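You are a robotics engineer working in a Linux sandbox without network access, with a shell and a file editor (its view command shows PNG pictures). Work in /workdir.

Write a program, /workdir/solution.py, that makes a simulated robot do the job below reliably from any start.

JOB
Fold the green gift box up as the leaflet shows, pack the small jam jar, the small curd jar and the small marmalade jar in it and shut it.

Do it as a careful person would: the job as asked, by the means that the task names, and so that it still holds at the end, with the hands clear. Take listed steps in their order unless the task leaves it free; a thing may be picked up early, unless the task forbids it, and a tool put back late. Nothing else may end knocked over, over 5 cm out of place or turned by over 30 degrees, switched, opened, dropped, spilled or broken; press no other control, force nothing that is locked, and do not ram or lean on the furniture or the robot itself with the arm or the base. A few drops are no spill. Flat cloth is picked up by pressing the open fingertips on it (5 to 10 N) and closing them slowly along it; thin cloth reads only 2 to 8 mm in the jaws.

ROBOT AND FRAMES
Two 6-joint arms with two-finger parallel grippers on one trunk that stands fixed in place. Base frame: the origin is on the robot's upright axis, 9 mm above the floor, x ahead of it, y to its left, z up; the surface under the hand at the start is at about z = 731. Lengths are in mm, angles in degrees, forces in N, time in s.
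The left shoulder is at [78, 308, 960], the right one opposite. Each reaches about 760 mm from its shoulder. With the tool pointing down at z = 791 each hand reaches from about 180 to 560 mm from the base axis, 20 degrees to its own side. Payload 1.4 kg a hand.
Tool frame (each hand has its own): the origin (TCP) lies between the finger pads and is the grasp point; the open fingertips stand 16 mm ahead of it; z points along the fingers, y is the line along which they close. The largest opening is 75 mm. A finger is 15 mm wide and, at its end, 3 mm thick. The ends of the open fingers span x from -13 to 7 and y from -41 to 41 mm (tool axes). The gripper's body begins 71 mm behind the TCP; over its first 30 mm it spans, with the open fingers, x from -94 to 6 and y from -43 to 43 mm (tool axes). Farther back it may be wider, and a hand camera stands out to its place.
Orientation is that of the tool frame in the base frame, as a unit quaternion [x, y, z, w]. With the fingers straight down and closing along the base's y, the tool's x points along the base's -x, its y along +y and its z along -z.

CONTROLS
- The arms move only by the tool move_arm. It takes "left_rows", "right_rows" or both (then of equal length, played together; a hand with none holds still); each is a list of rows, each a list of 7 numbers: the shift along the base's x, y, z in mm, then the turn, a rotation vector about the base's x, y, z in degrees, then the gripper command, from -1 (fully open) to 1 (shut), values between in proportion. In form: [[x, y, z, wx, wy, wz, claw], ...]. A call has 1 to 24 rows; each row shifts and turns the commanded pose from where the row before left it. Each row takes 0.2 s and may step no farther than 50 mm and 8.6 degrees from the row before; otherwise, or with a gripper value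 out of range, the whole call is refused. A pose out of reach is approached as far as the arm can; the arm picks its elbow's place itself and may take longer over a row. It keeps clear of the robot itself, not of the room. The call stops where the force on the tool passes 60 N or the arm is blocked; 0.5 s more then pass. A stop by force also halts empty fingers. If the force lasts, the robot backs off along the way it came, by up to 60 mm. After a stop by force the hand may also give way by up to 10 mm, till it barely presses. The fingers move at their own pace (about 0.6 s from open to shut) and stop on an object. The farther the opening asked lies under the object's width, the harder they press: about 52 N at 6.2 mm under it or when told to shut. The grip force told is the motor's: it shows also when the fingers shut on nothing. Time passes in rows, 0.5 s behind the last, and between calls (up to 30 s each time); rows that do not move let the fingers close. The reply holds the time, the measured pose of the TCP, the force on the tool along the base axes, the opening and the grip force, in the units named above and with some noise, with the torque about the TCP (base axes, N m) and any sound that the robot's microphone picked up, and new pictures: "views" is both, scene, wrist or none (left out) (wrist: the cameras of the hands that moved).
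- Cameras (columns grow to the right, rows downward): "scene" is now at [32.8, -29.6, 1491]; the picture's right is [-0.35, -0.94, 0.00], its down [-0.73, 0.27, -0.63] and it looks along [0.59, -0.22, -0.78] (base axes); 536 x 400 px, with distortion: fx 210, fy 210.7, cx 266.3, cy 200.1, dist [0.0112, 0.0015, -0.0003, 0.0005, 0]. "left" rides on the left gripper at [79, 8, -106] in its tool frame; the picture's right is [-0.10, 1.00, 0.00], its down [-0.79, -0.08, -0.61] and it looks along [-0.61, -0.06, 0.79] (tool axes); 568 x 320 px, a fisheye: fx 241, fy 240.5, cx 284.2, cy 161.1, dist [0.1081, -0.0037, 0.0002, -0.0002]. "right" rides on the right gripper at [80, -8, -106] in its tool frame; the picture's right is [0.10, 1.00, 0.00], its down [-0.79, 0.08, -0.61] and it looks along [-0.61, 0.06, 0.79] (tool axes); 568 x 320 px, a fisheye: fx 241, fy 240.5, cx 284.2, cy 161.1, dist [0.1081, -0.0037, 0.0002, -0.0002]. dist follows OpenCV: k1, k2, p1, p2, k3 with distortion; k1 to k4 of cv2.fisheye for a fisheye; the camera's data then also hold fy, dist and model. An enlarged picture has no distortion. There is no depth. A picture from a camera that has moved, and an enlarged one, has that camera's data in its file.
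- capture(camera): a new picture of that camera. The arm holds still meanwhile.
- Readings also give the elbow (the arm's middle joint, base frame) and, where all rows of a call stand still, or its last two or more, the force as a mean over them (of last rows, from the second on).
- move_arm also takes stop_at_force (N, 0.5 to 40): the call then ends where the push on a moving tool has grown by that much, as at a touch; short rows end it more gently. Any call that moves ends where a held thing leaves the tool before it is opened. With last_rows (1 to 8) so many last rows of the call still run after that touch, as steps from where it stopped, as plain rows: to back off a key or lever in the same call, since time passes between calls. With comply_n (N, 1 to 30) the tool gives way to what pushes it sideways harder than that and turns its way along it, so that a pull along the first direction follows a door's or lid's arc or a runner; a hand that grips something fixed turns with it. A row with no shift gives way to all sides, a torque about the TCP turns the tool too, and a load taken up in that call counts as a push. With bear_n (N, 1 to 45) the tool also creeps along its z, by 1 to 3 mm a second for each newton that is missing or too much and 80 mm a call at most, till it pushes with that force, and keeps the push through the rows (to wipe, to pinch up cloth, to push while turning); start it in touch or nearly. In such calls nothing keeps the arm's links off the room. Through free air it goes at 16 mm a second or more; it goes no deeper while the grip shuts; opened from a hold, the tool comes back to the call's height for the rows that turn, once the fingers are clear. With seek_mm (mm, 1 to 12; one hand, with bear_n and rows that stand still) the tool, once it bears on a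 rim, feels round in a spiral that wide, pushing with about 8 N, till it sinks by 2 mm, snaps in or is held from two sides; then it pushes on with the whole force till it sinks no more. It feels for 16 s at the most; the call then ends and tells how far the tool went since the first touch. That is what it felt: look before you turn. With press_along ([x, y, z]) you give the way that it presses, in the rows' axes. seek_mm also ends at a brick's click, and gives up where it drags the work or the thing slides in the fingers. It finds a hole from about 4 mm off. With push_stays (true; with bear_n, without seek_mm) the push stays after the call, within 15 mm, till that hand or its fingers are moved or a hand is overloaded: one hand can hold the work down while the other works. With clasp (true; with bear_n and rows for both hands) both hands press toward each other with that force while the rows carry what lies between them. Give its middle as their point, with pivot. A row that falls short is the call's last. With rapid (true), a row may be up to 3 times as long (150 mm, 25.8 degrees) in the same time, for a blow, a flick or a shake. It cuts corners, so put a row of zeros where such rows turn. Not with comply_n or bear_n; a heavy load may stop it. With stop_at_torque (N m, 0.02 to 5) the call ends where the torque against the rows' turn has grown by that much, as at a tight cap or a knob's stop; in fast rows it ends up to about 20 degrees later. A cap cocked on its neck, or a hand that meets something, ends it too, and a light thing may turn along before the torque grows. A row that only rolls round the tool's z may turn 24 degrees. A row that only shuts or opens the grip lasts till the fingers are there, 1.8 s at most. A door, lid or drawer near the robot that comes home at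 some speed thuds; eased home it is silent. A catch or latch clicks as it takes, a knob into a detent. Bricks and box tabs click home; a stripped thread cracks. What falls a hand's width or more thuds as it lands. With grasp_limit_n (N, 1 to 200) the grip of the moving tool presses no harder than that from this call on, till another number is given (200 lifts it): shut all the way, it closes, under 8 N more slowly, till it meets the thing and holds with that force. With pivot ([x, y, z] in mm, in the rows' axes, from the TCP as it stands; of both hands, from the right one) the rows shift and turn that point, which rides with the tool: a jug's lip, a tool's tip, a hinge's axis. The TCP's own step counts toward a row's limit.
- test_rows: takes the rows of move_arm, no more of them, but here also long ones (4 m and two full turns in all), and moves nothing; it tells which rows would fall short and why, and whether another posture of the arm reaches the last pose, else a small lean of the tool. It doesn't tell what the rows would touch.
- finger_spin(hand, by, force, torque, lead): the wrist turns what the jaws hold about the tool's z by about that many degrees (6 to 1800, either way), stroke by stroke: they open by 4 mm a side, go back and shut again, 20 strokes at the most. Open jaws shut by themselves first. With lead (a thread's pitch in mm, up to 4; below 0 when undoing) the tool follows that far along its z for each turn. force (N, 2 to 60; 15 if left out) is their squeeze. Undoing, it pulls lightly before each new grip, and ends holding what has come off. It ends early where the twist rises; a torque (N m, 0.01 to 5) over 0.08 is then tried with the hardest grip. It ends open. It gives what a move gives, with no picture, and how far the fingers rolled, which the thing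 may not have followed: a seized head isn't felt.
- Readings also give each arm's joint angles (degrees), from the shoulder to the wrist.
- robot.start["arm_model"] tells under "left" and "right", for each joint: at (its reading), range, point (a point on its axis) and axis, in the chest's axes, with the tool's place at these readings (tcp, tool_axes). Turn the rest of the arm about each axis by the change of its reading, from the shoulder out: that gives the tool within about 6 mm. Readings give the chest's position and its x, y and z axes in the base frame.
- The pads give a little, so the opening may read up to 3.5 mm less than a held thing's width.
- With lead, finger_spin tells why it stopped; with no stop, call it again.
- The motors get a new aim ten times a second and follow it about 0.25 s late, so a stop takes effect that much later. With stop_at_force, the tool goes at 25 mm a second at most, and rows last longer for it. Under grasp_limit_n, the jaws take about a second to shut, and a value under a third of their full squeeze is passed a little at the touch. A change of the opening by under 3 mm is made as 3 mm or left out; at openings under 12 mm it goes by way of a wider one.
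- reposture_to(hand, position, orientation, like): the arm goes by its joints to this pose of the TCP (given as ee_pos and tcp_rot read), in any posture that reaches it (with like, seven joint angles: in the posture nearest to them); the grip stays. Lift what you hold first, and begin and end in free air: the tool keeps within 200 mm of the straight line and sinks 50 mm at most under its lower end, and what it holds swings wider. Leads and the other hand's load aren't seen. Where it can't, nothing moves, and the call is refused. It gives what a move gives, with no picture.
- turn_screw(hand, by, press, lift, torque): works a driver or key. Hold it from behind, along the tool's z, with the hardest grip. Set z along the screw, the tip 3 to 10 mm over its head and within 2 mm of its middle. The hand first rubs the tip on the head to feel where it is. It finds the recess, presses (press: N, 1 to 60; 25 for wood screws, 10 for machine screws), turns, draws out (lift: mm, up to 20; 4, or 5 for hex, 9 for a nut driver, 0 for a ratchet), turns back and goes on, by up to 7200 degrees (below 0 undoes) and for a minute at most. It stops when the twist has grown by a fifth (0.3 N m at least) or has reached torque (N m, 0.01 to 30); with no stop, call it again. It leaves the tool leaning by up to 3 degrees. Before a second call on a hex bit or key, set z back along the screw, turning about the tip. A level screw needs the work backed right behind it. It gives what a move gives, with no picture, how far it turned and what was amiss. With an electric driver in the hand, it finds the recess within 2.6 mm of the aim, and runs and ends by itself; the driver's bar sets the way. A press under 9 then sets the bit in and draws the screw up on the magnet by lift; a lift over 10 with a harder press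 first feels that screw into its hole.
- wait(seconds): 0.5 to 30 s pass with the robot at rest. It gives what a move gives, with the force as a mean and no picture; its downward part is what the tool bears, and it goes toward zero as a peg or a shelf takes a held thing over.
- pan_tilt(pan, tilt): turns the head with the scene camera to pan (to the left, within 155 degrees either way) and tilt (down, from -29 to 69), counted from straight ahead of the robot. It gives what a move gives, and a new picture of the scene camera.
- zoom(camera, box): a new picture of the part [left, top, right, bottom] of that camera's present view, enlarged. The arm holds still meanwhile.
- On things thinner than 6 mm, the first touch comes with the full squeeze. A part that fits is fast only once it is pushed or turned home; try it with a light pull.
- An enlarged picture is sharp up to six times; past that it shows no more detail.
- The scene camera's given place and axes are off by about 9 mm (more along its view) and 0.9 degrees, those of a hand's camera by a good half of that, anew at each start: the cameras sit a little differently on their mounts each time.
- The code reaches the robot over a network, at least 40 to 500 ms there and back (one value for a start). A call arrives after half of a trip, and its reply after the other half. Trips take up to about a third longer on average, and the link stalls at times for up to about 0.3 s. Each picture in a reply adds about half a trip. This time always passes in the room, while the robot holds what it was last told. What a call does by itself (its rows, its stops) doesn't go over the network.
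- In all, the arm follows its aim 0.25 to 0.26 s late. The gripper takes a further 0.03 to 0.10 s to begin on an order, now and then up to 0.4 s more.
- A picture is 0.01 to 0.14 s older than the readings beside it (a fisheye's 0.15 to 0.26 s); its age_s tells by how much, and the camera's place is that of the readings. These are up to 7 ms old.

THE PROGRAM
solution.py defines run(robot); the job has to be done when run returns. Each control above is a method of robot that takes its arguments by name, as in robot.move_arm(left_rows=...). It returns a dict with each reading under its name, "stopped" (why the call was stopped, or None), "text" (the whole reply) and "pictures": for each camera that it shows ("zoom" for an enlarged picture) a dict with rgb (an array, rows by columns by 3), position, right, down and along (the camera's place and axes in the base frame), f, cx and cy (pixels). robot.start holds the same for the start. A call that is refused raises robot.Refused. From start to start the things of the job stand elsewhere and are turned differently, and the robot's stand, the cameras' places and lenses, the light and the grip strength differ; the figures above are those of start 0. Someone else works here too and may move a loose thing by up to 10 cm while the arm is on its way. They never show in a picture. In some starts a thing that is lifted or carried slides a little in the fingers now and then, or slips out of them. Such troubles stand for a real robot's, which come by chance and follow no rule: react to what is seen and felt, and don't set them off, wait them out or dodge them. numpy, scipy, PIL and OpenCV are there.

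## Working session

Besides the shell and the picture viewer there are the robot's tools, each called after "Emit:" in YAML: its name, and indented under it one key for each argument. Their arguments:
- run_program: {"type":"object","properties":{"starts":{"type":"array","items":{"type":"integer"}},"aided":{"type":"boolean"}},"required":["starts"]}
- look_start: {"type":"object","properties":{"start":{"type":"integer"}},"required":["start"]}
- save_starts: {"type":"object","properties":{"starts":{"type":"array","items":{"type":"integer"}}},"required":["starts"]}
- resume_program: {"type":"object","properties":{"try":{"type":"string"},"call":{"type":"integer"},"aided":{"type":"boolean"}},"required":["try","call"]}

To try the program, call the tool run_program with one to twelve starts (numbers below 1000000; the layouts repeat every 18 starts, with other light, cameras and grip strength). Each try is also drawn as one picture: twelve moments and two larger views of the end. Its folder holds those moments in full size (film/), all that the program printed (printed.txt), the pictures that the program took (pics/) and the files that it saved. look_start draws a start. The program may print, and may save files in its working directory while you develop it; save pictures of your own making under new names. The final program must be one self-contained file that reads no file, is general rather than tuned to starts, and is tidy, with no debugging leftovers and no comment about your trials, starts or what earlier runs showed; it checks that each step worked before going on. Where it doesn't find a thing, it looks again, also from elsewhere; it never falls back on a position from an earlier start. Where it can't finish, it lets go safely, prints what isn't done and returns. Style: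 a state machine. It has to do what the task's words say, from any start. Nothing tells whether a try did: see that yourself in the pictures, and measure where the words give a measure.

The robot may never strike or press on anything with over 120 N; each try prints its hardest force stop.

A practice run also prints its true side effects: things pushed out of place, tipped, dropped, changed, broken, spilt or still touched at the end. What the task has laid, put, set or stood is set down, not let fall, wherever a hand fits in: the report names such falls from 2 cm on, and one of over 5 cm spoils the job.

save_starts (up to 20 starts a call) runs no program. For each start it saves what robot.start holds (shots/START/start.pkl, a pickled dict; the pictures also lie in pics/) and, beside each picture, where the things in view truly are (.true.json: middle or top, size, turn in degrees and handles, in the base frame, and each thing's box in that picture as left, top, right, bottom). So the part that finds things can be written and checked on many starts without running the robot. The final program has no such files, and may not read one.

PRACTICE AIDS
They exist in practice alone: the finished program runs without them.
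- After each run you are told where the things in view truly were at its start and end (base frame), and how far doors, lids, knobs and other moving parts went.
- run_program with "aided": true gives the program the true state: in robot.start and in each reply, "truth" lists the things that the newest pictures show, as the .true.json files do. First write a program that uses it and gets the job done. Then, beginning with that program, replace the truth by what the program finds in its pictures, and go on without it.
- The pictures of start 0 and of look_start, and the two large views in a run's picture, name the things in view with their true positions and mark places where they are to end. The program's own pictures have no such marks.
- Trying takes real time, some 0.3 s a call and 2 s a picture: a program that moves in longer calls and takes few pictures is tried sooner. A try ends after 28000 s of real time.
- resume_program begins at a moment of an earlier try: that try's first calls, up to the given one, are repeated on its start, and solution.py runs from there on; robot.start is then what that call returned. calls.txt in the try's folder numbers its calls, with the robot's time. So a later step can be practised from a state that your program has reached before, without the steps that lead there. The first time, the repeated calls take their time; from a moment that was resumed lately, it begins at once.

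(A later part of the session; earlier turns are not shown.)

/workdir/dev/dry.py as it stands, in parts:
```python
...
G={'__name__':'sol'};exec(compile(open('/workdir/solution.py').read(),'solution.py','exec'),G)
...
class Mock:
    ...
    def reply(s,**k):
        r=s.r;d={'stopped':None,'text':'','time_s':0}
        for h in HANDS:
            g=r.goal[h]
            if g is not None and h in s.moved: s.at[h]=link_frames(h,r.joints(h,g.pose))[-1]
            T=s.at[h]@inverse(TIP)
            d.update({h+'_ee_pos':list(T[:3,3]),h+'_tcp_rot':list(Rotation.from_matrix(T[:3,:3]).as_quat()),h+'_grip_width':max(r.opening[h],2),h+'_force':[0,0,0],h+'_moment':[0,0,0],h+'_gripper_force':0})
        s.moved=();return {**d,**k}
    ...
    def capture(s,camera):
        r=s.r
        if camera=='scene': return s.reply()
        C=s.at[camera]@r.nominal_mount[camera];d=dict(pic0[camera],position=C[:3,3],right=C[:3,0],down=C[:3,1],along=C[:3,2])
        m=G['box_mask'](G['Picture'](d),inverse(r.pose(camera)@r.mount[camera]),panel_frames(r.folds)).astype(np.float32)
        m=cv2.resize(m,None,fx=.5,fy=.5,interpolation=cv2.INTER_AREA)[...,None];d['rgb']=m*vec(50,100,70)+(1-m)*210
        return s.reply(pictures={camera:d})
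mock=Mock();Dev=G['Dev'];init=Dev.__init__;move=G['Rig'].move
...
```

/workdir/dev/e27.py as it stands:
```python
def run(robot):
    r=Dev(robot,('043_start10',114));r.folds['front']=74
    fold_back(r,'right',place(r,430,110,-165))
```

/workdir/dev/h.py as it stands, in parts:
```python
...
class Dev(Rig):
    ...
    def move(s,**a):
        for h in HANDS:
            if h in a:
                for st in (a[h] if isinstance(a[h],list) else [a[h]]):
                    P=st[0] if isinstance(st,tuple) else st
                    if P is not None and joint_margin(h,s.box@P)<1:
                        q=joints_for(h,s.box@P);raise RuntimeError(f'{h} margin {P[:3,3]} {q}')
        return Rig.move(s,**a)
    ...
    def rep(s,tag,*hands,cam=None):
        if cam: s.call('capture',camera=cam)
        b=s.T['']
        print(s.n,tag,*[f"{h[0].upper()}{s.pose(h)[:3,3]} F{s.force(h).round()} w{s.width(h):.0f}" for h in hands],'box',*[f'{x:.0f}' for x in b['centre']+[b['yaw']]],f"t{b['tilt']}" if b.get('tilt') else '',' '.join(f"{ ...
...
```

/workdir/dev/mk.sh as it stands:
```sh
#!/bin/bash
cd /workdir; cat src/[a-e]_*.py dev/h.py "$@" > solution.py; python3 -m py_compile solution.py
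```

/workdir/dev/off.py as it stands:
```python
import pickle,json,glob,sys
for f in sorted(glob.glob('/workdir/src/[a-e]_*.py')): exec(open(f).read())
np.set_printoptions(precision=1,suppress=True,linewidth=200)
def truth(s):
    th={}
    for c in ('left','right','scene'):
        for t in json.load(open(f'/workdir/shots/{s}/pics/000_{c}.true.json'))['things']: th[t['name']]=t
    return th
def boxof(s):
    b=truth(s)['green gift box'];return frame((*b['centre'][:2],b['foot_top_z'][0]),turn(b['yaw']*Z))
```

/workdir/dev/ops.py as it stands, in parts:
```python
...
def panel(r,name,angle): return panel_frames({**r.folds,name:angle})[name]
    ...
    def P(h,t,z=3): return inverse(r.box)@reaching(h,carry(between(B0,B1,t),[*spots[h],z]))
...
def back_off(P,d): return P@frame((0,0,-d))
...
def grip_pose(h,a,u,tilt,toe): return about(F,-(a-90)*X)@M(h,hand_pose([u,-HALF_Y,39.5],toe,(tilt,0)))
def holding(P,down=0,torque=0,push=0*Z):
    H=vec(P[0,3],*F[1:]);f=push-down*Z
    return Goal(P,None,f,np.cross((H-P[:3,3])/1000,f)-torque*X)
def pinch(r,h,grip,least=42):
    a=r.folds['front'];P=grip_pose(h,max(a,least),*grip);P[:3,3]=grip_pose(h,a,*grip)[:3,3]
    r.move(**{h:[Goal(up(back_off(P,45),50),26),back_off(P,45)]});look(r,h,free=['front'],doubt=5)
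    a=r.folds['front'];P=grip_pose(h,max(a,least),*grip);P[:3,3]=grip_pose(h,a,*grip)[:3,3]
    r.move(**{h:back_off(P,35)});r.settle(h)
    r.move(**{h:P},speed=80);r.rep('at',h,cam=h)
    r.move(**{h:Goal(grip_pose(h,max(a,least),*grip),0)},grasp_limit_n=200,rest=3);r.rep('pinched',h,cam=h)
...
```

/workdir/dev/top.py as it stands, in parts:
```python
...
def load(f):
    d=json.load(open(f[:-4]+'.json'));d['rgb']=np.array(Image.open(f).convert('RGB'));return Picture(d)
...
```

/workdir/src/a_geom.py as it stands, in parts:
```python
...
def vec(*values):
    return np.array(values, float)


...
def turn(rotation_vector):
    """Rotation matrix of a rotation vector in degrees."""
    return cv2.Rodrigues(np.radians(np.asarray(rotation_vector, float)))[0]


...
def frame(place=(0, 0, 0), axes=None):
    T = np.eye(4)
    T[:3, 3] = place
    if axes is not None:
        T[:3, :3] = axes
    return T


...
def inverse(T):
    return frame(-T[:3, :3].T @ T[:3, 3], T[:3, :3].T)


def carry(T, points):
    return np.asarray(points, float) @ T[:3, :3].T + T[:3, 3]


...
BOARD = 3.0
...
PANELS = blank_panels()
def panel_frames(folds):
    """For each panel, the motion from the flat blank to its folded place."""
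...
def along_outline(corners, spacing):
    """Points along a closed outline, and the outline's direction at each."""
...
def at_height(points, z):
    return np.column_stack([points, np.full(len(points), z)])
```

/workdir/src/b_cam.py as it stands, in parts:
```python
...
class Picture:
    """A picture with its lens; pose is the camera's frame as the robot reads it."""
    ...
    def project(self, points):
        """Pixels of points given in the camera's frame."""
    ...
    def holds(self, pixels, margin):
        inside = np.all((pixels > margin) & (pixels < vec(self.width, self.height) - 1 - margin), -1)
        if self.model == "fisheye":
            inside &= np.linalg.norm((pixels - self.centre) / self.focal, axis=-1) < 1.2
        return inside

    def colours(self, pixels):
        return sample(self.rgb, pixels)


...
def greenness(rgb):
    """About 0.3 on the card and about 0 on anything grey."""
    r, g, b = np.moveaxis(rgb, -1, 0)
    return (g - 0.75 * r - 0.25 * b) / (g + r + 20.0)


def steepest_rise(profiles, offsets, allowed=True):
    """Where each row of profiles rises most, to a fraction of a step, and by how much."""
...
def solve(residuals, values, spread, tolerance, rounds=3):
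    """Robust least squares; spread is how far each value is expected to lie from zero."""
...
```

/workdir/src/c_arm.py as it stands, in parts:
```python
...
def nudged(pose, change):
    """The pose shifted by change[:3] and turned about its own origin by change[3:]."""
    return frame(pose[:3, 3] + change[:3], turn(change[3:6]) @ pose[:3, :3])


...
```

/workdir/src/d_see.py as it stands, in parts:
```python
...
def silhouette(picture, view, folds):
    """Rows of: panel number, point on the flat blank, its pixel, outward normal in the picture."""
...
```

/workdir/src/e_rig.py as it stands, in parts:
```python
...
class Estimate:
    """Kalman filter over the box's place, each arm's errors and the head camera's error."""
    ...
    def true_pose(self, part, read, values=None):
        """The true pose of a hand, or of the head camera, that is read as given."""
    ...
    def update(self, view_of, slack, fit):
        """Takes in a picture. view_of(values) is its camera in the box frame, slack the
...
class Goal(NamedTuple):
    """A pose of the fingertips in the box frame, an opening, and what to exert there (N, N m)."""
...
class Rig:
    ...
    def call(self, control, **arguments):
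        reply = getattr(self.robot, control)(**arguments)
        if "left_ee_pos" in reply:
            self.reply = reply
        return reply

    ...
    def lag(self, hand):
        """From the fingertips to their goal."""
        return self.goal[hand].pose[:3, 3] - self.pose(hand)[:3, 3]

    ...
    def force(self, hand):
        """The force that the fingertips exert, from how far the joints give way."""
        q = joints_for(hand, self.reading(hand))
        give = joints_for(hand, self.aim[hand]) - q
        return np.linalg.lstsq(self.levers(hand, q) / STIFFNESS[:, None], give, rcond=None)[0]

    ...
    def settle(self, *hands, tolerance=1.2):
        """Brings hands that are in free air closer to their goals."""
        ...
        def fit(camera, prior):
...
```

Emit:
resume_program:
  try: "043_start10"
  call: 114
  aided: true

```text
start 10: the program crashed; ended at 178 s after 11 calls; force stops 0; side effects: preserves box front is still touched; picture: runs/044_start10/film.png
truly, at the start (base frame, mm): green gift box middle [378.0, 13.0, 750.0], turned -66.0 degrees; small jam jar middle [547.0, 221.0, 768.0], turned -179.0 degrees; green gift box inside top [381.0, 14.0, 751.0], turned -66.0 degrees; small curd jar middle [448.0, 307.0, 768.0], turned 30.0 degrees; small marmalade jar middle [609.0, -188.0, 768.0], turned 60.0 degrees; green gift box right front ear middle [350.0, -124.0, 750.0], turned to -0.0 degrees (shut 90.0, open 0.0); green gift box front wall middle [302.0, -22.0, 750.0], turned to 0.0 degrees (shut 90.0, open 0.0); green gift box right outer wall middle [429.0, -101.0, 750.0], turned to -0.0 degrees (shut 90.0, open 0.0); green gift box right wall top middle [444.0, -133.0, 750.0], turned to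 -0.0 degrees (shut 90.0, open 0.0); green gift box right inner wall middle [458.0, -164.0, 750.0], turned to -0.0 degrees (shut 90.0, open 0.0); green gift box right back ear middle [498.0, -56.0, 750.0], turned to 0.0 degrees (shut 90.0, open 0.0); green gift box left front ear middle [257.0, 81.0, 750.0], turned to -0.0 degrees (shut 90.0, open 0.0); green gift box back wall middle [454.0, 47.0, 750.0], turned to -0.0 degrees (shut 90.0, open 0.0); green gift box left outer wall middle [326.0, 126.0, 750.0], turned to -0.0 degrees (shut 90.0, open 0.0); green gift box left wall top middle [312.0, 158.0, 750.0], turned to -0.0 degrees (shut 90.0, open 0.0); green gift box left back ear middle [406.0, 149.0, 750.0], turned to 0.0 degrees (shut 90.0, open 0.0)
truly, at the end (base frame, mm): green gift box middle [425.0, 101.0, 750.0], turned -164.0 degrees; small jam jar middle [500.0, 449.0, 768.0], turned -150.0 degrees; green gift box inside top [426.0, 97.0, 751.0], turned -164.0 degrees; small curd jar middle [418.0, 444.0, 768.0], turned 31.0 degrees; small marmalade jar middle [460.0, -416.0, 768.0], turned -8.0 degrees; green gift box front wall middle [410.0, 157.0, 780.0], turned to 77.9 degrees (shut 90.0, open 0.0); green gift box left front ear middle [518.0, 187.0, 779.0], turned to -1.1 degrees (shut 90.0, open 0.0); green gift box left outer wall middle [546.0, 135.0, 750.0], turned to 0.0 degrees (shut 90.0, open 0.0); green gift box right front ear middle [301.0, 127.0, 779.0], turned to -1.1 degrees (shut 90.0, open 0.0); green gift box left wall top middle [579.0, 144.0, 750.0], turned to 0.1 degrees (shut 90.0, open 0.0); green gift box back wall middle [448.0, 21.0, 750.0], turned to -0.0 degrees (shut 90.0, open 0.0); green gift box right outer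 wall middle [305.0, 68.0, 750.0], turned to 0.3 degrees (shut 90.0, open 0.0); green gift box left back ear middle [556.0, 53.0, 750.0], turned to 0.1 degrees (shut 90.0, open 0.0); green gift box left inner wall middle [612.0, 153.0, 750.0], turned to -0.0 degrees (shut 90.0, open 0.0); green gift box right wall top middle [271.0, 58.0, 750.0], turned to 0.1 degrees (shut 90.0, open 0.0); green gift box right back ear middle [339.0, -8.0, 750.0], turned to 0.3 degrees (shut 90.0, open 0.0)
truly, parts that move: green gift box right front ear turns from 90 (shut) to 0 (open) degrees: -0 at the start, -4.6 to -0 on the way, -1.1 at the end; green gift box front wall turns from 90 (shut) to 0 (open) degrees: 0 at the start, 0 to 139.8 on the way, 77.9 at the end; green gift box right outer wall turns from 90 (shut) to 0 (open) degrees: -0 at the start, -0 to 0.4 on the way, 0.3 at the end; green gift box right wall top turns from 90 (shut) to 0 (open) degrees: -0 at the start, -0 to 0.1 on the way, 0.1 at the end; green gift box right inner wall turns from 90 (shut) to 0 (open) degrees: -0 at the start, -0 to -0 on the way, -0 at the end; green gift box right back ear turns from 90 (shut) to 0 (open) degrees: 0 at the start, 0 to 0.3 on the way, 0.3 at the end; green gift box left front ear turns from 90 (shut) to 0 (open) degrees: -0 at the start, -4.6 to -0 on the way, -1.1 at the end; green gift box back wall turns from 90 (shut) to 0 (open) degrees: -0 at the start, -0 to 2.2 on the way, -0 at the end
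  look l 117/288 err [0.  3.6] -1.4 front=79/74
121 at L[-27.3 -58.4  46.2] F[ 2.  1. -3.] w26 box 434 -119 750 -143  front=74 lfe=-1 rfe=-1
123 pinched L[-24.8 -55.3  48.2] F[ 1.  1. -3.] w2 box 433 -121 750 -144  front=79 lfe=-1 rfe=-1
  look l 58/261 err [ 3.1 -4.3] 0.9 front=80/78
MARK 125 
Traceback (most recent call last):
  File "solution.py", line 858, in run
    fold_back(r,'right',place(r,430,110,-165))
    ~~~~~~~~~^^^^^^^^^^^^^^^^^^^^^^^^^^^^^^^^^
  File "solution.py", line 836, in fold_back
    pinch(r,o,g);slide(r,o,holding(grip_pose(o,r.folds['front'],*g),1),B);look(r,o,free=['front'],doubt=3,reaches=WIDE);r.mark()
                                                                          ~~~~^^^^^^^^^^^^^^^^^^^^^^^^^^^^^^^^^^^^^^^^^
  File "solution.py", line 785, in look
    if n<.3*m: r.mark();raise Trouble('lost')
                        ^^^^^^^^^^^^^^^^^^^^^
<run_path>.Trouble: lost
```

```bash
cd /workdir && cat >> dev/h.py <<'EOF'
LOOKS=[];_fit_box=fit_box
def fit_box(picture,camera,folds,free,prior,reaches):
    out=_fit_box(picture,camera,folds,free,prior,reaches)
    LOOKS.append(dict(pic={**picture.__dict__,'rgb':picture.rgb.astype(np.uint8)},camera=camera,folds=dict(folds),free=list(free),prior=prior,reaches=reaches,out=out))
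    pickle.dump(LOOKS,open('looks.pkl','wb'));return out
EOF
cat > dev/lv.py <<'EOF'
# usage: lv.py run i j ... : overlays of looks (red: before, yellow: after)
exec(open('/workdir/dev/off.py').read())
def getpic(L):
    p=Picture.__new__(Picture);p.__dict__.update(L['pic']);p.rgb=p.rgb.astype(np.float32);return p
def after(L,change=None):
    c=L['out'][0] if change is None else change
    return nudged(L['camera'],c),{**L['folds'],**{n:L['folds'][n]+d for n,d in zip(L['free'],c[6:])}}
def draw(p,*states,S=2):
    im=cv2.resize(np.clip(p.rgb,0,255).astype(np.uint8),None,fx=S,fy=S,interpolation=cv2.INTER_CUBIC)
    for (cam,folds),col in zip(states,((255,0,0),(255,255,0))):
        for x,y in silhouette(p,inverse(cam),folds)[:,4:6]: cv2.circle(im,(int((x+.5)*S),int((y+.5)*S)),1,col,-1)
    return im
if __name__=='__main__':
    Ls=pickle.load(open(glob.glob(f'/workdir/runs/{sys.argv[1]}*/looks.pkl')[0],'rb'))
    ims=[draw(getpic(Ls[int(i)]),(Ls[int(i)]['camera'],Ls[int(i)]['folds']),after(Ls[int(i)])) for i in sys.argv[2:]]
    im=np.concatenate(ims,0)
    cv2.imwrite('/workdir/view/lv.png',im[...,::-1])
EOF
ls runs/044_start10/pics; python3 - <<'EOF'
import cv2,glob,numpy as np
fs=sorted(glob.glob('/workdir/runs/044_start10/pics/*left.png'));print(fs)
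cv2.imwrite('/workdir/view/m.png',np.concatenate([np.concatenate([cv2.imread(f) for f in r],1) for r in (fs[-4:-2],fs[-2:])],0))
EOF
```

```text
148_left.json
148_left.png
153_left.json
153_left.png
156_left.json
156_left.png
158_left.json
158_left.png
['/workdir/runs/044_start10/pics/148_left.png', '/workdir/runs/044_start10/pics/153_left.png', '/workdir/runs/044_start10/pics/156_left.png', '/workdir/runs/044_start10/pics/158_left.png']
```

View /workdir/view/m.png

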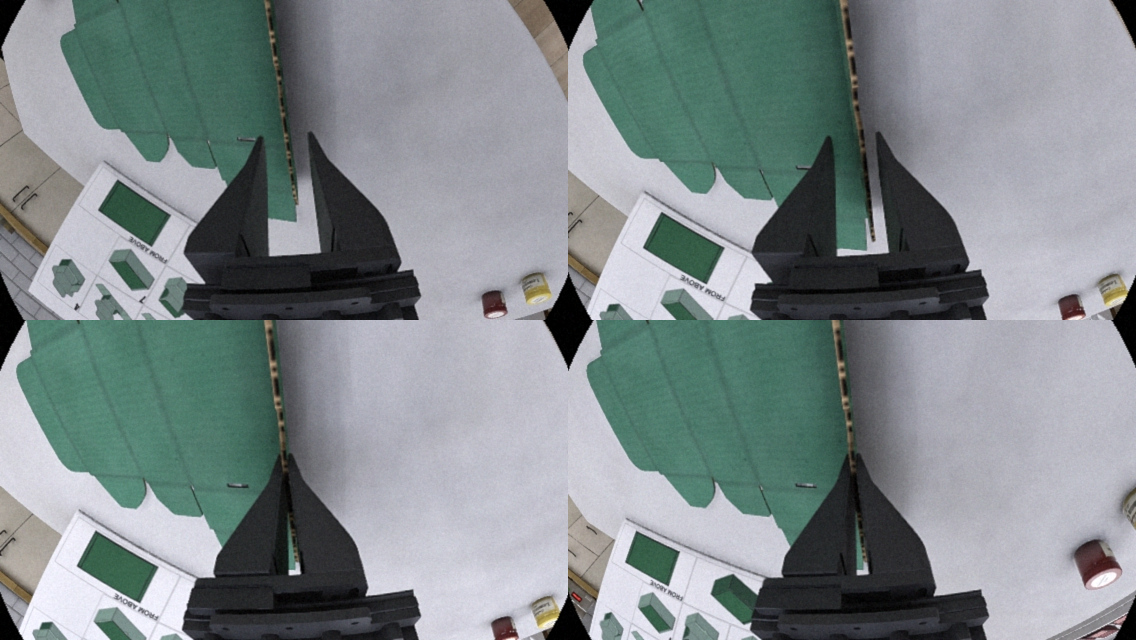

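```bash
cd /workdir && cp src/d_see.py dev/d_see_old.py && cat > src/d_see.py <<'EOF'


# ---------------------------------------------------------------- the box in pictures

def draw_panel_map():
    """The number of the panel at each half millimetre of the flat blank; -1 beside it."""
    drawn = np.full((1201, 1201), -1, np.int8)
    for number, (*_, outline) in enumerate(PANELS.values()):
        cv2.fillPoly(drawn, [np.round((np.array(outline) + 300) * 2).astype(np.int32)], number)
    return drawn


PANEL_MAP = draw_panel_map()
RIMS = {name: along_outline(panel[3], 4.0) for name, panel in PANELS.items()}


def panel_at(points):
    cells = np.clip(np.round((points[..., :2] + 300) * 2), 0, 1200).astype(int)
    return PANEL_MAP[cells[..., 1], cells[..., 0]]


def green_met(frames, eye, rays):
    """The number of the panel whose green each ray meets first; -1 for a cut edge or nothing."""
    nearest, met = np.full(len(rays), np.inf), np.full(len(rays), -1)
    for number, (name, T) in enumerate(frames.items()):
        outline = np.array(PANELS[name][3])
        start, way = carry(inverse(T), eye), rays @ T[:3, :3] + 1e-9
        low, high = (np.r_[outline.min(0), 0] - start) / way, (np.r_[outline.max(0), BOARD] - start) / way
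        enter, leave = np.minimum(low, high), np.maximum(low, high).min(1)
        which = np.flatnonzero((enter.max(1) < leave) & (leave > 0))
        steps = np.linspace(enter.max(1)[which], leave[which], 7, axis=1)
        points = start + steps[..., None] * way[which, None]
        inside = panel_at(points) == number
        rows, first = np.arange(len(which)), inside.argmax(1)
        across = way[which] / np.linalg.norm(way[which, :2], axis=1, keepdims=True)
        on_face = (first == 0) & (enter[which].argmax(1) == 2)
        on_crease = panel_at(points[rows, first] - 1.5 * across) >= 0
        nearer = inside.any(1) & (steps[rows, first] < nearest[which])
        nearest[which[nearer]] = steps[rows, first][nearer]
        met[which[nearer]] = np.where(on_face | on_crease, number, -1)[nearer]
    return met


def green_outline(picture, camera, folds):
    """Where green should end in the picture of a camera whose pose in the box frame is given.

    Rows of: panel number, point on the flat blank, its pixel, outward normal in the picture.
    """
    frames, view, eye = panel_frames(folds), inverse(camera), camera[:3, 3]
    rows = []
    for number, (name, T) in enumerate(frames.items()):
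        points, directions = RIMS[name]
        for z in (0, BOARD):
            flat = at_height(points, z)
            rows.append(np.column_stack([np.full(len(flat), number), flat, carry(T, flat),
                                         at_height(directions, 0) @ T[:3, :3].T]))
    rows = np.concatenate(rows)
    rows = rows[picture.holds(picture.project(carry(view, rows[:, 4:7])), 4)]
    rays = rows[:, 4:7] - eye
    rays /= np.linalg.norm(rays, axis=1, keepdims=True)
    aside = np.cross(rays, rows[:, 7:])
    slant = np.linalg.norm(aside, axis=1, keepdims=True)
    aside /= (slant + 1e-9) * picture.focal[0]
    met = np.array([green_met(frames, eye, rays + step * aside) for step in (-3, -0.8, 0.8, 3)])
    ends = [(met[near] == rows[:, 0]) & (met[far] >= 0) & (met[3 - near] < 0) & (met[3 - far] < 0)
            for near, far in ((1, 0), (2, 3))]
    pixels = picture.project(rays @ view[:3, :3].T * 100)
    along = picture.project((rays + 1e-3 * rows[:, 7:]) @ view[:3, :3].T * 100) - pixels
    normals = along[:, ::-1] * (-1, 1) / (np.linalg.norm(along, axis=1, keepdims=True) + 1e-12)
    outward = picture.project((rays + aside) @ view[:3, :3].T * 100) - pixels
    normals *= np.sign((normals * outward).sum(1) * (ends[0] - 0.5))[:, None]
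    return np.column_stack([rows[:, :4], pixels, normals])[(ends[0] | ends[1]) & (slant[:, 0] > 0.2)]


def find_card_edges(picture, pixels, normals, reach):
    """Along each normal, the place where green ends, whether it does, and whether a hand hides it."""
    offsets = np.arange(-reach - 2, reach + 3.1, 0.5)
    rgb = picture.colours(pixels[:, None] + offsets[:, None] * normals[:, None])
    green, dark = greenness(rgb) > 0.12, rgb.max(-1) < 70
    allowed = np.roll(green, 4, 1) & ~np.roll(green, -4, 1) & ~np.roll(dark, -5, 1) & (abs(offsets) <= reach)
    found, strength = steepest_rise(rgb @ vec(0.75, -1, 0.25).astype(np.float32), offsets, allowed)
    return pixels + found[:, None] * normals, strength > 14, (dark & ~green)[:, abs(offsets) < 3].mean(1) > 0.3


def fit_box(picture, camera, folds, free, prior, reaches):
    """Fits the camera's pose in the box frame, and the free folds, to the outline of the green.

    prior is the covariance of these unknowns. Returns their change, its covariance and
    the numbers of outline points that fit and that were looked for.
    """
    root = np.linalg.cholesky(prior)

    def state(values):
        change = root @ values
        return nudged(camera, change), {**folds, **{name: folds[name] + d for name, d in zip(free, change[6:])}}

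    values = np.zeros(len(prior))
    for reach in reaches:
        rows = green_outline(picture, *state(values))
        if not len(rows):
            return np.zeros(len(prior)), prior, 0, 0
        seen, found, hidden = find_card_edges(picture, rows[:, 4:6], rows[:, 6:8], reach)
        rows, seen = rows[found], seen[found]

        def residuals(v):
            pose, angles = state(v)
            T = np.array(list(panel_frames(angles).values()))[rows[:, 0].astype(int)]
            points = np.einsum("nij,nj->ni", T[:, :3, :3], rows[:, 1:4]) + T[:, :3, 3]
            return ((picture.project(carry(inverse(pose), points)) - seen) * rows[:, 6:8]).sum(1)

        values, covariance = solve(residuals, values, np.full(len(values), 0.4), max(0.6, reach / 5), 2)
    fitting = int(np.sum(abs(residuals(values)) < 1.2))
    return root @ values, root @ covariance @ root.T / 0.4 ** 2, fitting, int(np.sum(found | ~hidden))
EOF
sed -i 's/silhouette(p,inverse(cam),folds)/green_outline(p,cam,folds)/' dev/lv.py
python3 - <<'EOF'
s=open('/workdir/dev/dry.py').read()
a=s.index("        m=G['box_mask']");b=s.index("        return s.reply(pictures")
s=s[:a]+'''        p=G['Picture'](d);cam=r.pose(camera)@r.mount[camera]
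        if not hasattr(s,'rays'): s.rays=p.rays(np.mgrid[:p.height:2,:p.width:2][::-1].reshape(2,-1).T+.5)
        m=(green_met(panel_frames(r.folds),cam[:3,3],s.rays@cam[:3,:3].T)>=0).reshape(p.height//2,-1).astype(np.float32)
        m=cv2.resize(m,None,fx=2,fy=2)[...,None];d['rgb']=m*vec(50,100,70)+(1-m)*210
'''+s[b:]
open('/workdir/dev/dry.py','w').write(s)
EOF
cat > /tmp/a.py <<'EOF'
__name__='x';exec(open('/workdir/dev/lv.py').read())
import time
from PIL import Image
S=pickle.load(open('/workdir/runs/044_start10/states.pkl','rb'))[125];e=Estimate();e.__dict__.update(S['estimate'])
ims=[]
for n,box,fr in ((148,(434,-119,-143),74),(153,(434,-119,-143),74),(158,(425,101,-164),78)):
    d=json.load(open(f'/workdir/runs/044_start10/pics/{n}_left.json'));d['rgb']=np.array(Image.open(f'/workdir/runs/044_start10/pics/{n}_left.png').convert('RGB'))
    p=Picture(d);B=frame((*box[:2],748.4),turn(box[2]*Z))
    cam=inverse(B)@e.true_pose('left',p.pose@inverse(S['nominal_mount']['left']))@S['mount']['left']
    L=dict(camera=cam,folds={**dict.fromkeys(PANELS,0.),'front':80.},free=['front'])
    t=time.time();L['out']=fit_box(p,cam,L['folds'],L['free'],np.diag(vec(5,5,5,2,2,2,6)**2),(14,8,4,2.5))
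    print(time.time()-t,L['out'][0],np.sqrt(np.diag(L['out'][1])),L['out'][2:],after(L)[1]['front'],fr,(after(L)[0]@inverse(S['mount']['left']))[:3,3])
    ims.append(draw(p,(cam,L['folds']),after(L))[:,:700])
cv2.imwrite('/workdir/view/lv.png',np.concatenate(ims[::2],1)[...,::-1])
EOF
python3 /tmp/a.py
```

```text
0.10702633857727051 [-1.7 -0.1 -0.1 -0.4  0.1 -0.1  1.2] [2.2 1.4 1.8 0.3 0.3 0.3 2.8] (202, 252) 81.24281978204802 74 [-29.6 -78.9  89.8]
0.10603928565979004 [-0.9  0.8  0.7 -0.6  0.   0.   3.7] [1.9 0.6 1.5 0.2 0.3 0.2 1.3] (195, 238) 83.74091870522943 74 [-30.3 -60.6  46.7]
0.10837507247924805 [-2.6 -7.6 -3.4  0.8 -0.1 -1.3 -0.9] [2.2 0.6 2.1 0.3 0.3 0.2 1.4] (153, 222) 79.11945287959976 78 [-36.  -66.7  43.9]
```

View /workdir/view/lv.png

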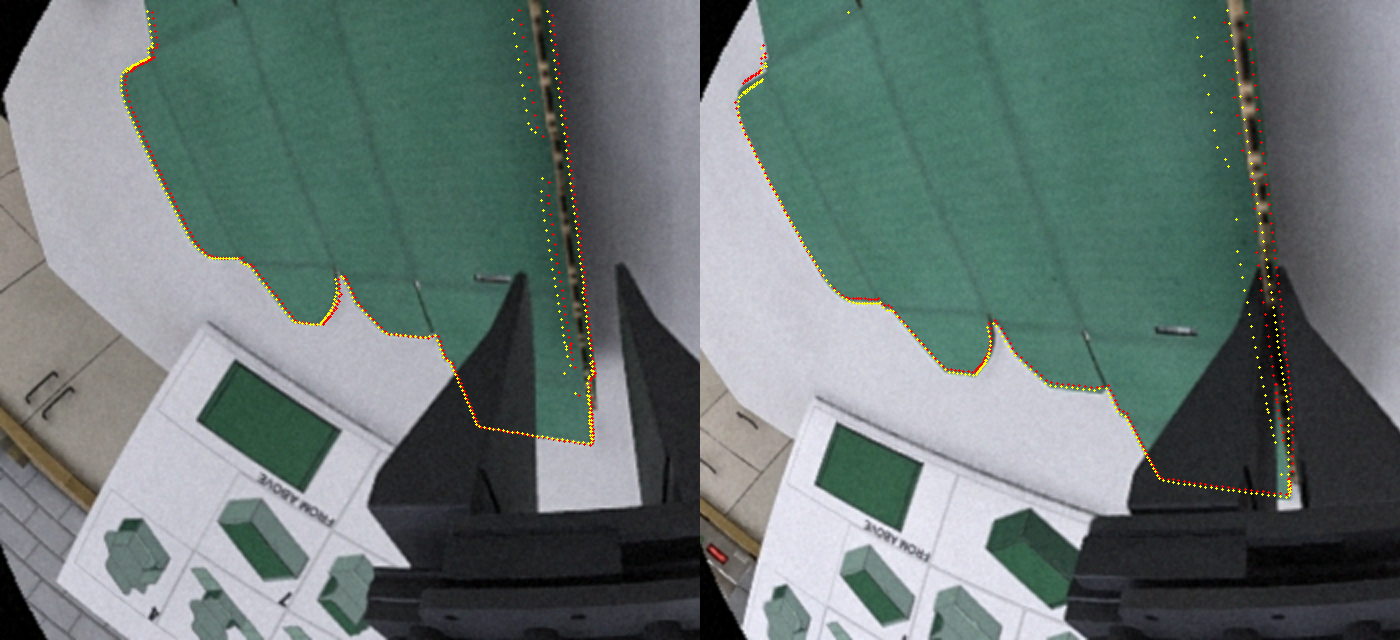

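```bash
cd /workdir && python3 - <<'EOF'
s=open('src/d_see.py').read()
s=s.replace('''def green_met(frames, eye, rays):
    """The number of the panel whose green each ray meets first; -1 for a cut edge or nothing."""
    nearest, met = np.full(len(rays), np.inf), np.full(len(rays), -1)
''','''def panels_met(frames, eye, rays):
    """The panel that each ray meets first (-1: none), and whether it is green there or a cut edge."""
    nearest, met, green = np.full(len(rays), np.inf), np.full(len(rays), -1), np.zeros(len(rays), bool)
''')
s=s.replace('''        met[which[nearer]] = np.where(on_face | on_crease, number, -1)[nearer]
    return met
''','''        met[which[nearer]], green[which[nearer]] = number, (on_face | on_crease)[nearer]
    return met, green
''')
a=s.index("    met = np.array([green_met");b=s.index("    pixels = picture.project(rays @")
s=s[:a]+'''    met, green = map(np.array, zip(*[panels_met(frames, eye, rays + step * aside) for step in (-2.5, -0.7, 0.7, 2.5)]))
    ends = (green[0] == green[1]) & (green[1] != green[2]) & (green[2] == green[3])
    ends &= (met[1:3] == rows[:, 0]).any(0) & (slant[:, 0] > 0.2)
'''+s[b:]
s=s.replace("(ends[0] - 0.5)","(green[1] - 0.5)").replace("[(ends[0] | ends[1]) & (slant[:, 0] > 0.2)]","[ends]")
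s=s.replace('''def find_card_edges''','''def unmistakable(pixels, normals, reach):
    """Which outline points have no like edge beside them."""
    apart = pixels[None] - pixels[:, None]
    across = abs((apart * normals[:, None]).sum(-1))
    along = abs((apart * normals[:, None, ::-1] * (1, -1)).sum(-1))
    return ~((across > 2) & (across < reach) & (along < 4) & (normals @ normals.T > 0.8)).any(1)


def find_card_edges''')
s=s.replace('''        if not len(rows):
''','''        rows = rows[unmistakable(rows[:, 4:6], rows[:, 6:8], 1.5 * reach)]
        if not len(rows):
''')
open('src/d_see.py','w').write(s)
EOF
sed -i 's/(green_met(panel_frames(r.folds),cam\[:3,3\],s.rays@cam\[:3,:3\].T)>=0)/panels_met(panel_frames(r.folds),cam[:3,3],s.rays@cam[:3,:3].T)[1]/' dev/dry.py; python3 /tmp/a.py
```

```text
0.15756964683532715 [-1.7 -0.1 -0.  -0.4  0.1 -0.1 -6.2] [2.1 0.7 1.6 0.2 0.3 0.2 0.5] (227, 241) 73.7577993847351 74 [-29.6 -78.9  89.8]
0.14813637733459473 [-1.1  0.7  0.5 -0.5  0.  -0.   3.8] [1.8 0.6 1.5 0.2 0.3 0.2 1.3] (195, 272) 83.79580180932491 74 [-30.5 -60.6  46.5]
0.13716864585876465 [ 2.   2.1  0.3 -0.1 -0.5  0.3 -2.1] [1.9 0.6 1.6 0.2 0.3 0.2 0.5] (194, 202) 77.92161445752413 78 [-31.4 -61.1  46.3]
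```

View /workdir/view/lv.png

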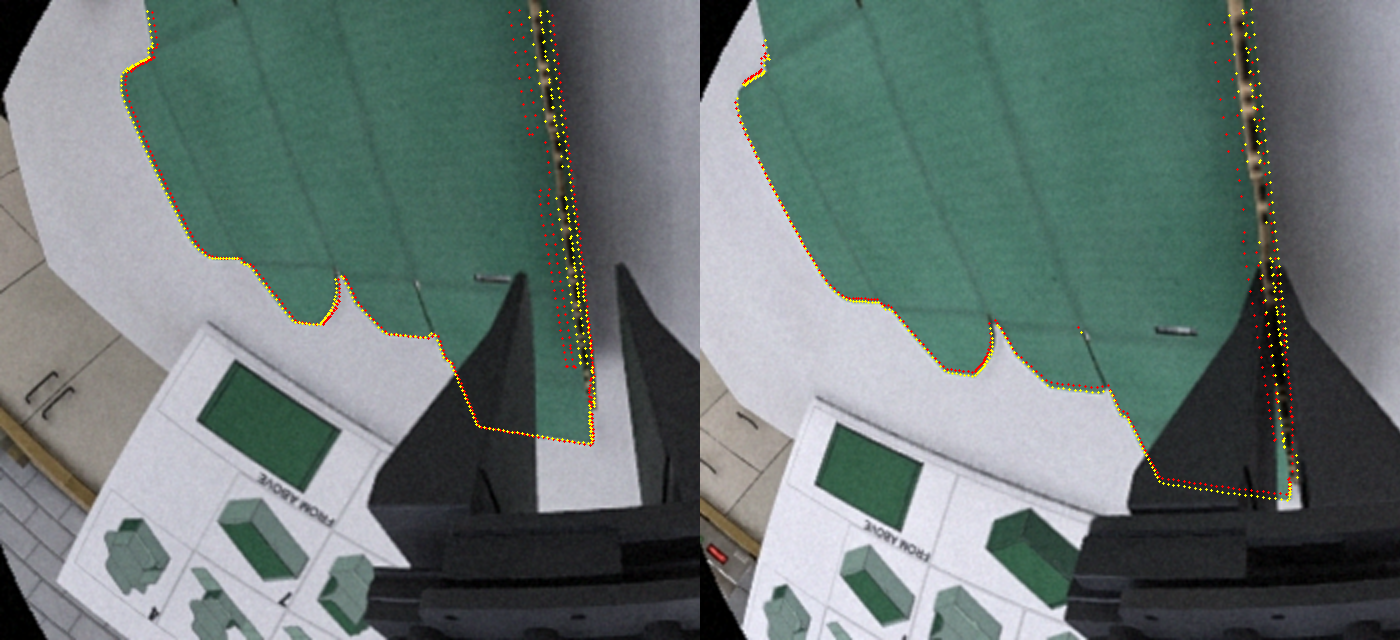

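```bash
cd /workdir && python3 - <<'EOF'
s=open('src/d_see.py').read()
a=s.index("    values = np.zeros(len(prior))\n    for reach")
s=s[:a]+'''    def fit_from(values):
        for reach in reaches:
            rows = green_outline(picture, *state(values))
            rows = rows[unmistakable(rows[:, 4:6], rows[:, 6:8], 1.5 * reach)]
            if not len(rows):
                return Fit(np.zeros(len(prior)), prior, 0, 0)
            seen, found, hidden = find_card_edges(picture, rows[:, 4:6], rows[:, 6:8], reach)
            rows, seen = rows[found], seen[found]

            def residuals(v):
                pose, angles = state(v)
                T = np.array(list(panel_frames(angles).values()))[rows[:, 0].astype(int)]
                points = np.einsum("nij,nj->ni", T[:, :3, :3], rows[:, 1:4]) + T[:, :3, 3]
                return ((picture.project(carry(inverse(pose), points)) - seen) * rows[:, 6:8]).sum(1)

            values, covariance = solve(residuals, values, np.full(len(values), 0.4), max(0.6, reach / 5), 2)
        return Fit(root @ values, root @ covariance @ root.T / 0.4 ** 2,
                   int(np.sum(abs(residuals(values)) < 1.2)), int(np.sum(found | ~hidden)))

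    best = fit_from(np.zeros(len(prior)))
    for step in np.eye(len(prior))[6:]:
        for size in (1, -1, 2, -2):
            if best.share < 0.9:
                best = max(best, fit_from(np.linalg.solve(root, best.change * (1 - step)) + size * step),
                           key=lambda fit: fit.share)
    return best
'''
s=s.replace('''def fit_box(''','''class Fit(NamedTuple):
    change: np.ndarray
    covariance: np.ndarray
    fitting: int
    sought: int

    @property
    def share(self):
        return self.fitting / (self.sought + 10)


def fit_box(''')
s=s.replace('''    prior is the covariance of these unknowns. Returns their change, its covariance and
    the numbers of outline points that fit and that were looked for.
''','''    prior is the covariance of these unknowns.
''')
open('src/d_see.py','w').write(s)
s=open('dev/h.py').read().replace("reaches=reaches,out=out","reaches=reaches,out=tuple(out)");open('dev/h.py','w').write(s)
s=open('dev/ops.py').read()
s=s.replace("    r.move(**{h:back_off(P,35)});r.settle(h)\n    r.move(**{h:P},speed=80);r.rep('at',h,cam=h)","    r.move(**{h:[back_off(P,35),P]},speed=80);print('lag',r.lag(h),r.force(h),r.reply[h+'_force']);r.settle(h,tolerance=2.5);r.rep('at',h)")
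open('dev/ops.py','w').write(s)
EOF
python3 /tmp/a.py; dev/mk.sh dev/ops.py dev/e27.py && python3 dev/dry.py | tail -1
```

```text
0.15246295928955078 [-1.7 -0.1 -0.  -0.4  0.1 -0.1 -6.2] [2.1 0.7 1.6 0.2 0.3 0.2 0.5] (227, 241) 73.7577993847351 74 [-29.6 -78.9  89.8]
0.42131519317626953 [-1.7  0.9  0.4 -0.5 -0.  -0.1 -5.7] [1.5 0.5 1.5 0.2 0.3 0.1 0.4] (218, 231) 74.30538625611068 74 [-31.  -60.3  46.3]
0.13314056396484375 [ 2.   2.1  0.3 -0.1 -0.5  0.3 -2.1] [1.9 0.6 1.6 0.2 0.3 0.2 0.5] (194, 202) 77.92161445752413 78 [-31.4 -61.1  46.3]
calls to 149
```

Emit:
resume_program:
  try: "043_start10"
  call: 114
  aided: true

```text
start 10: the program crashed; ended at 185 s after 12 calls; force stops 0; side effects: preserves box front is still touched; picture: runs/045_start10/film.png
truly, at the start (base frame, mm): green gift box middle [378.0, 13.0, 750.0], turned -66.0 degrees; small jam jar middle [547.0, 221.0, 768.0], turned -179.0 degrees; green gift box inside top [381.0, 14.0, 751.0], turned -66.0 degrees; small curd jar middle [448.0, 307.0, 768.0], turned 30.0 degrees; small marmalade jar middle [609.0, -188.0, 768.0], turned 60.0 degrees; green gift box right front ear middle [350.0, -124.0, 750.0], turned to -0.0 degrees (shut 90.0, open 0.0); green gift box front wall middle [302.0, -22.0, 750.0], turned to 0.0 degrees (shut 90.0, open 0.0); green gift box right outer wall middle [429.0, -101.0, 750.0], turned to -0.0 degrees (shut 90.0, open 0.0); green gift box right wall top middle [444.0, -133.0, 750.0], turned to -0.0 degrees (shut 90.0, open 0.0); green gift box right inner wall middle [458.0, -164.0, 750.0], turned to -0.0 degrees (shut 90.0, open 0.0); green gift box right back ear middle [498.0, -56.0, 750.0], turned to 0.0 degrees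 (shut 90.0, open 0.0); green gift box left front ear middle [257.0, 81.0, 750.0], turned to -0.0 degrees (shut 90.0, open 0.0); green gift box back wall middle [454.0, 47.0, 750.0], turned to -0.0 degrees (shut 90.0, open 0.0); green gift box left outer wall middle [326.0, 126.0, 750.0], turned to -0.0 degrees (shut 90.0, open 0.0); green gift box left wall top middle [312.0, 158.0, 750.0], turned to -0.0 degrees (shut 90.0, open 0.0); green gift box left back ear middle [406.0, 149.0, 750.0], turned to 0.0 degrees (shut 90.0, open 0.0)
truly, at the end (base frame, mm): green gift box middle [427.0, 115.0, 758.0], turned -164.0 degrees; small jam jar middle [500.0, 449.0, 768.0], turned -150.0 degrees; green gift box inside top [428.0, 111.0, 760.0], turned -164.0 degrees; small curd jar middle [418.0, 444.0, 768.0], turned 31.0 degrees; small marmalade jar middle [460.0, -416.0, 768.0], turned -8.0 degrees; green gift box front wall middle [405.0, 190.0, 765.0], turned to 38.6 degrees (shut 90.0, open 0.0); green gift box left front ear middle [513.0, 221.0, 764.0], turned to -1.1 degrees (shut 90.0, open 0.0); green gift box tuck flap middle [494.0, -114.0, 798.0], turned to 0.0 degrees (shut 90.0, open 0.0); green gift box left outer wall middle [547.0, 150.0, 758.0], turned to 0.1 degrees (shut 90.0, open 0.0); green gift box right front ear middle [297.0, 157.0, 764.0], turned to -1.1 degrees (shut 90.0, open 0.0); green gift box right lid wing middle [372.0, -70.0, 785.0], turned to 0.7 degrees (shut 90.0, open 0.0); green gift box left wall top middle [580.0, 160.0, 758.0], turned to 0.1 degrees (shut 90.0, open 0.0); green gift box lid middle [473.0, -41.0, 785.0], turned to 0.5 degrees (shut 90.0, open 0.0); green gift box right outer wall middle [307.0, 80.0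, 758.0], turned to 0.3 degrees (shut 90.0, open 0.0); green gift box back wall middle [450.0, 36.0, 771.0], turned to -0.0 degrees (shut 90.0, open 0.0); green gift box left inner wall middle [613.0, 170.0, 758.0], turned to -0.0 degrees (shut 90.0, open 0.0)
truly, parts that move: green gift box right front ear turns from 90 (shut) to 0 (open) degrees: -0 at the start, -1.1 to -0 on the way, -1.1 at the end; green gift box front wall turns from 90 (shut) to 0 (open) degrees: 0 at the start, 0 to 76.2 on the way, 38.6 at the end; green gift box right outer wall turns from 90 (shut) to 0 (open) degrees: -0 at the start, -0 to 0.3 on the way, 0.3 at the end; green gift box right wall top turns from 90 (shut) to 0 (open) degrees: -0 at the start, -0 to 0.1 on the way, 0.1 at the end; green gift box right inner wall turns from 90 (shut) to 0 (open) degrees: -0 at the start, -0 to -0 on the way, -0 at the end; green gift box right back ear turns from 90 (shut) to 0 (open) degrees: 0 at the start, 0 to 0.4 on the way, 0.4 at the end; green gift box left front ear turns from 90 (shut) to 0 (open) degrees: -0 at the start, -1.2 to -0 on the way, -1.1 at the end; green gift box back wall turns from 90 (shut) to 0 (open) degrees: -0 at the start, -0 to 0.5 on the way, -0 at the end
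  look l 143/272 err [-0.2  1.9] -1.0 front=76/74
lag [ 2.1 -1.3 -8.1] [ 1.2  1.2 -2.9] [1.0, -0.2, 0.2]
119 at L[-24.3 -60.9  37. ] F[ 1.  1. -2.] w26 box 434 -119 750 -143  front=74 lfe=-1 rfe=-1
121 pinched L[-24.5 -59.9  37.7] F[ 1.  1. -2.] w2 box 432 -118 750 -144  front=76 lfe=-1 rfe=-1
  look l 154/227 err [ 6.4 -1.1] -0.7 front=76/76
MARK 123 
125 tilted L[-25.6 -88.2  22.7] F[ 1.  2. -3.] w2 box 427 115 758 -164 t9 front=39 lfe=-1 rfe=-1
  ! 126 None right hand out of reach, approached as far as the arm can: row 13 (row 13: the arm can't take that pose from this posture; short by 5.0 mm and 2.0 degrees)
Traceback (most recent call last):
  File "solution.py", line 911, in run
    fold_back(r,'right',place(r,430,110,-165))
    ~~~~~~~~~^^^^^^^^^^^^^^^^^^^^^^^^^^^^^^^^^
  File "solution.py", line 897, in fold_back
    r.move(**{h:[Goal(up(back_off(P,190),50),0),back_off(P,170)]});look(r,h,free=['bottom','back','lid'],doubt=6,reaches=WIDE);r.mark()
    ~~~~~~^^^^^^^^^^^^^^^^^^^^^^^^^^^^^^^^^^^^^^^^^^^^^^^^^^^^^^^^
  File "solution.py", line 769, in move
    return Rig.move(s,**a)
           ~~~~~~~~^^^^^^^
  File "solution.py", line 688, in move
    raise Trouble(f"a move was stopped: {reply['stopped'] or 'out of reach'}")
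<run_path>.Trouble: a move was stopped: out of reach
```

```bash
cd /workdir && cat > dev/e28.py <<'EOF'
def run(robot):
    r=Dev(robot,('045_start10',123));o='left';g=(25,0,0)
    def to(a):
        r.move(left=holding(grip_pose(o,a,*g),1),speed=100);r.call('capture',camera=o);P=r.pose(o)
        return f"{math.degrees(math.atan2(-P[2,2],P[1,2])):.0f}:f{r.T['front']['now']:.1f},t{r.T[''].get('tilt',0)},b{r.T['back']['now']:.1f},M{(r.box[:3,0]@r.reply['left_moment']):.2f}"
    def free():
        r.move(left=Goal(r.pose(o),50),rest=2);r.call('capture',camera=o);a=r.T['front']['now'];r.call('wait',seconds=8);r.call('capture',camera=o);print('  free',a,r.T['front']['now'])
        r.move(left=grip_pose(o,a,*g));r.move(left=Goal(grip_pose(o,a,*g),0),rest=3)
    print(*[to(a) for a in (70,64,56)]);free()
    print(*[to(a) for a in (48,38,28)]);r.call('wait',seconds=8);print(to(28));free()
    print(*[to(a) for a in (60,75,90)]);free()
EOF
dev/mk.sh dev/ops.py dev/e28.py
```

```text
(no output)
```

Emit:
resume_program:
  try: "045_start10"
  call: 123
  aided: true

```text
start 10: the program ran to its end; ended at 245 s after 39 calls; force stops 0; side effects: preserves box front is still touched; picture: runs/046_start10/film.png
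truly, at the start (base frame, mm): green gift box middle [378.0, 13.0, 750.0], turned -66.0 degrees; small jam jar middle [547.0, 221.0, 768.0], turned -179.0 degrees; green gift box inside top [381.0, 14.0, 751.0], turned -66.0 degrees; small curd jar middle [448.0, 307.0, 768.0], turned 30.0 degrees; small marmalade jar middle [609.0, -188.0, 768.0], turned 60.0 degrees; green gift box right front ear middle [350.0, -124.0, 750.0], turned to -0.0 degrees (shut 90.0, open 0.0); green gift box front wall middle [302.0, -22.0, 750.0], turned to 0.0 degrees (shut 90.0, open 0.0); green gift box right outer wall middle [429.0, -101.0, 750.0], turned to -0.0 degrees (shut 90.0, open 0.0); green gift box right wall top middle [444.0, -133.0, 750.0], turned to -0.0 degrees (shut 90.0, open 0.0); green gift box right inner wall middle [458.0, -164.0, 750.0], turned to -0.0 degrees (shut 90.0, open 0.0); green gift box right back ear middle [498.0, -56.0, 750.0], turned to 0.0 degrees (shut 90.0, open 0.0); green gift box left front ear middle [257.0, 81.0, 750.0], turned to -0.0 degrees (shut 90.0, open 0.0); green gift box back wall middle [454.0, 47.0, 750.0], turned to -0.0 degrees (shut 90.0, open 0.0); green gift box left outer wall middle [326.0, 126.0, 750.0], turned to -0.0 degrees (shut 90.0, open 0.0); green gift box left wall top middle [312.0, 158.0, 750.0], turned to -0.0 degrees (shut 90.0, open 0.0); green gift box left back ear middle [406.0, 149.0, 750.0], turned to 0.0 degrees (shut 90.0, open 0.0)
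truly, at the end (base frame, mm): green gift box middle [425.0, 110.0, 750.0], turned -164.0 degrees; small jam jar middle [500.0, 449.0, 768.0], turned -150.0 degrees; green gift box inside top [426.0, 106.0, 751.0], turned -164.0 degrees; small curd jar middle [418.0, 444.0, 768.0], turned 31.0 degrees; small marmalade jar middle [460.0, -416.0, 768.0], turned -8.0 degrees; green gift box front wall middle [409.0, 168.0, 780.0], turned to 74.0 degrees (shut 90.0, open 0.0); green gift box left front ear middle [517.0, 198.0, 779.0], turned to -1.1 degrees (shut 90.0, open 0.0); green gift box left outer wall middle [545.0, 144.0, 750.0], turned to 0.0 degrees (shut 90.0, open 0.0); green gift box right front ear middle [300.0, 138.0, 779.0], turned to -1.1 degrees (shut 90.0, open 0.0); green gift box left wall top middle [579.0, 153.0, 750.0], turned to 0.0 degrees (shut 90.0, open 0.0); green gift box back wall middle [448.0, 30.0, 750.0], turned to 0.1 degrees (shut 90.0, open 0.0); green gift box right outer wall middle [305.0, 76.0, 750.0], turned to 0.2 degrees (shut 90.0, open 0.0); green gift box left back ear middle [556.0, 62.0, 750.0], turned to 0.1 degrees (shut 90.0, open 0.0); green gift box left inner wall middle [612.0, 163.0, 750.0], turned to -0.1 degrees (shut 90.0, open 0.0); green gift box right wall top middle [271.0, 67.0, 750.0], turned to 0.1 degrees (shut 90.0, open 0.0); green gift box right back ear middle [339.0, 1.0, 750.0], turned to 0.4 degrees (shut 90.0, open 0.0)
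truly, parts that move: green gift box right front ear turns from 90 (shut) to 0 (open) degrees: -0 at the start, -1.1 to -0 on the way, -1.1 at the end; green gift box front wall turns from 90 (shut) to 0 (open) degrees: 0 at the start, 0 to 90.2 on the way, 74 at the end; green gift box right outer wall turns from 90 (shut) to 0 (open) degrees: -0 at the start, -0 to 0.5 on the way, 0.2 at the end; green gift box right wall top turns from 90 (shut) to 0 (open) degrees: -0 at the start, -0 to 0.1 on the way, 0.1 at the end; green gift box right inner wall turns from 90 (shut) to 0 (open) degrees: -0 at the start, -0 to -0 on the way, -0 at the end; green gift box right back ear turns from 90 (shut) to 0 (open) degrees: 0 at the start, 0 to 0.5 on the way, 0.4 at the end; green gift box left front ear turns from 90 (shut) to 0 (open) degrees: -0 at the start, -1.2 to -0 on the way, -1.1 at the end; green gift box back wall turns from 90 (shut) to 0 (open) degrees: -0 at the start, -0.1 to 0.5 on the way, 0.1 at the end
71:f71.2,t0,b0.3,M-0.11 65:f65.9,t0,b-0.0,M-0.05 57:f57.9,t0,b-0.0,M-0.09
  free 58.0 58.0
49:f49.7,t0,b-0.0,M-0.06 38:f40.7,t1,b-0.0,M-0.15 28:f38.7,t9,b-0.0,M0.00
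28:f38.7,t9,b-0.0,M0.02
  free 57.0 57.0
60:f60.6,t0,b-0.0,M0.01 75:f75.4,t0,b0.0,M0.05 90:f90.2,t0,b0.0,M0.12
  free 73.8 73.8
```

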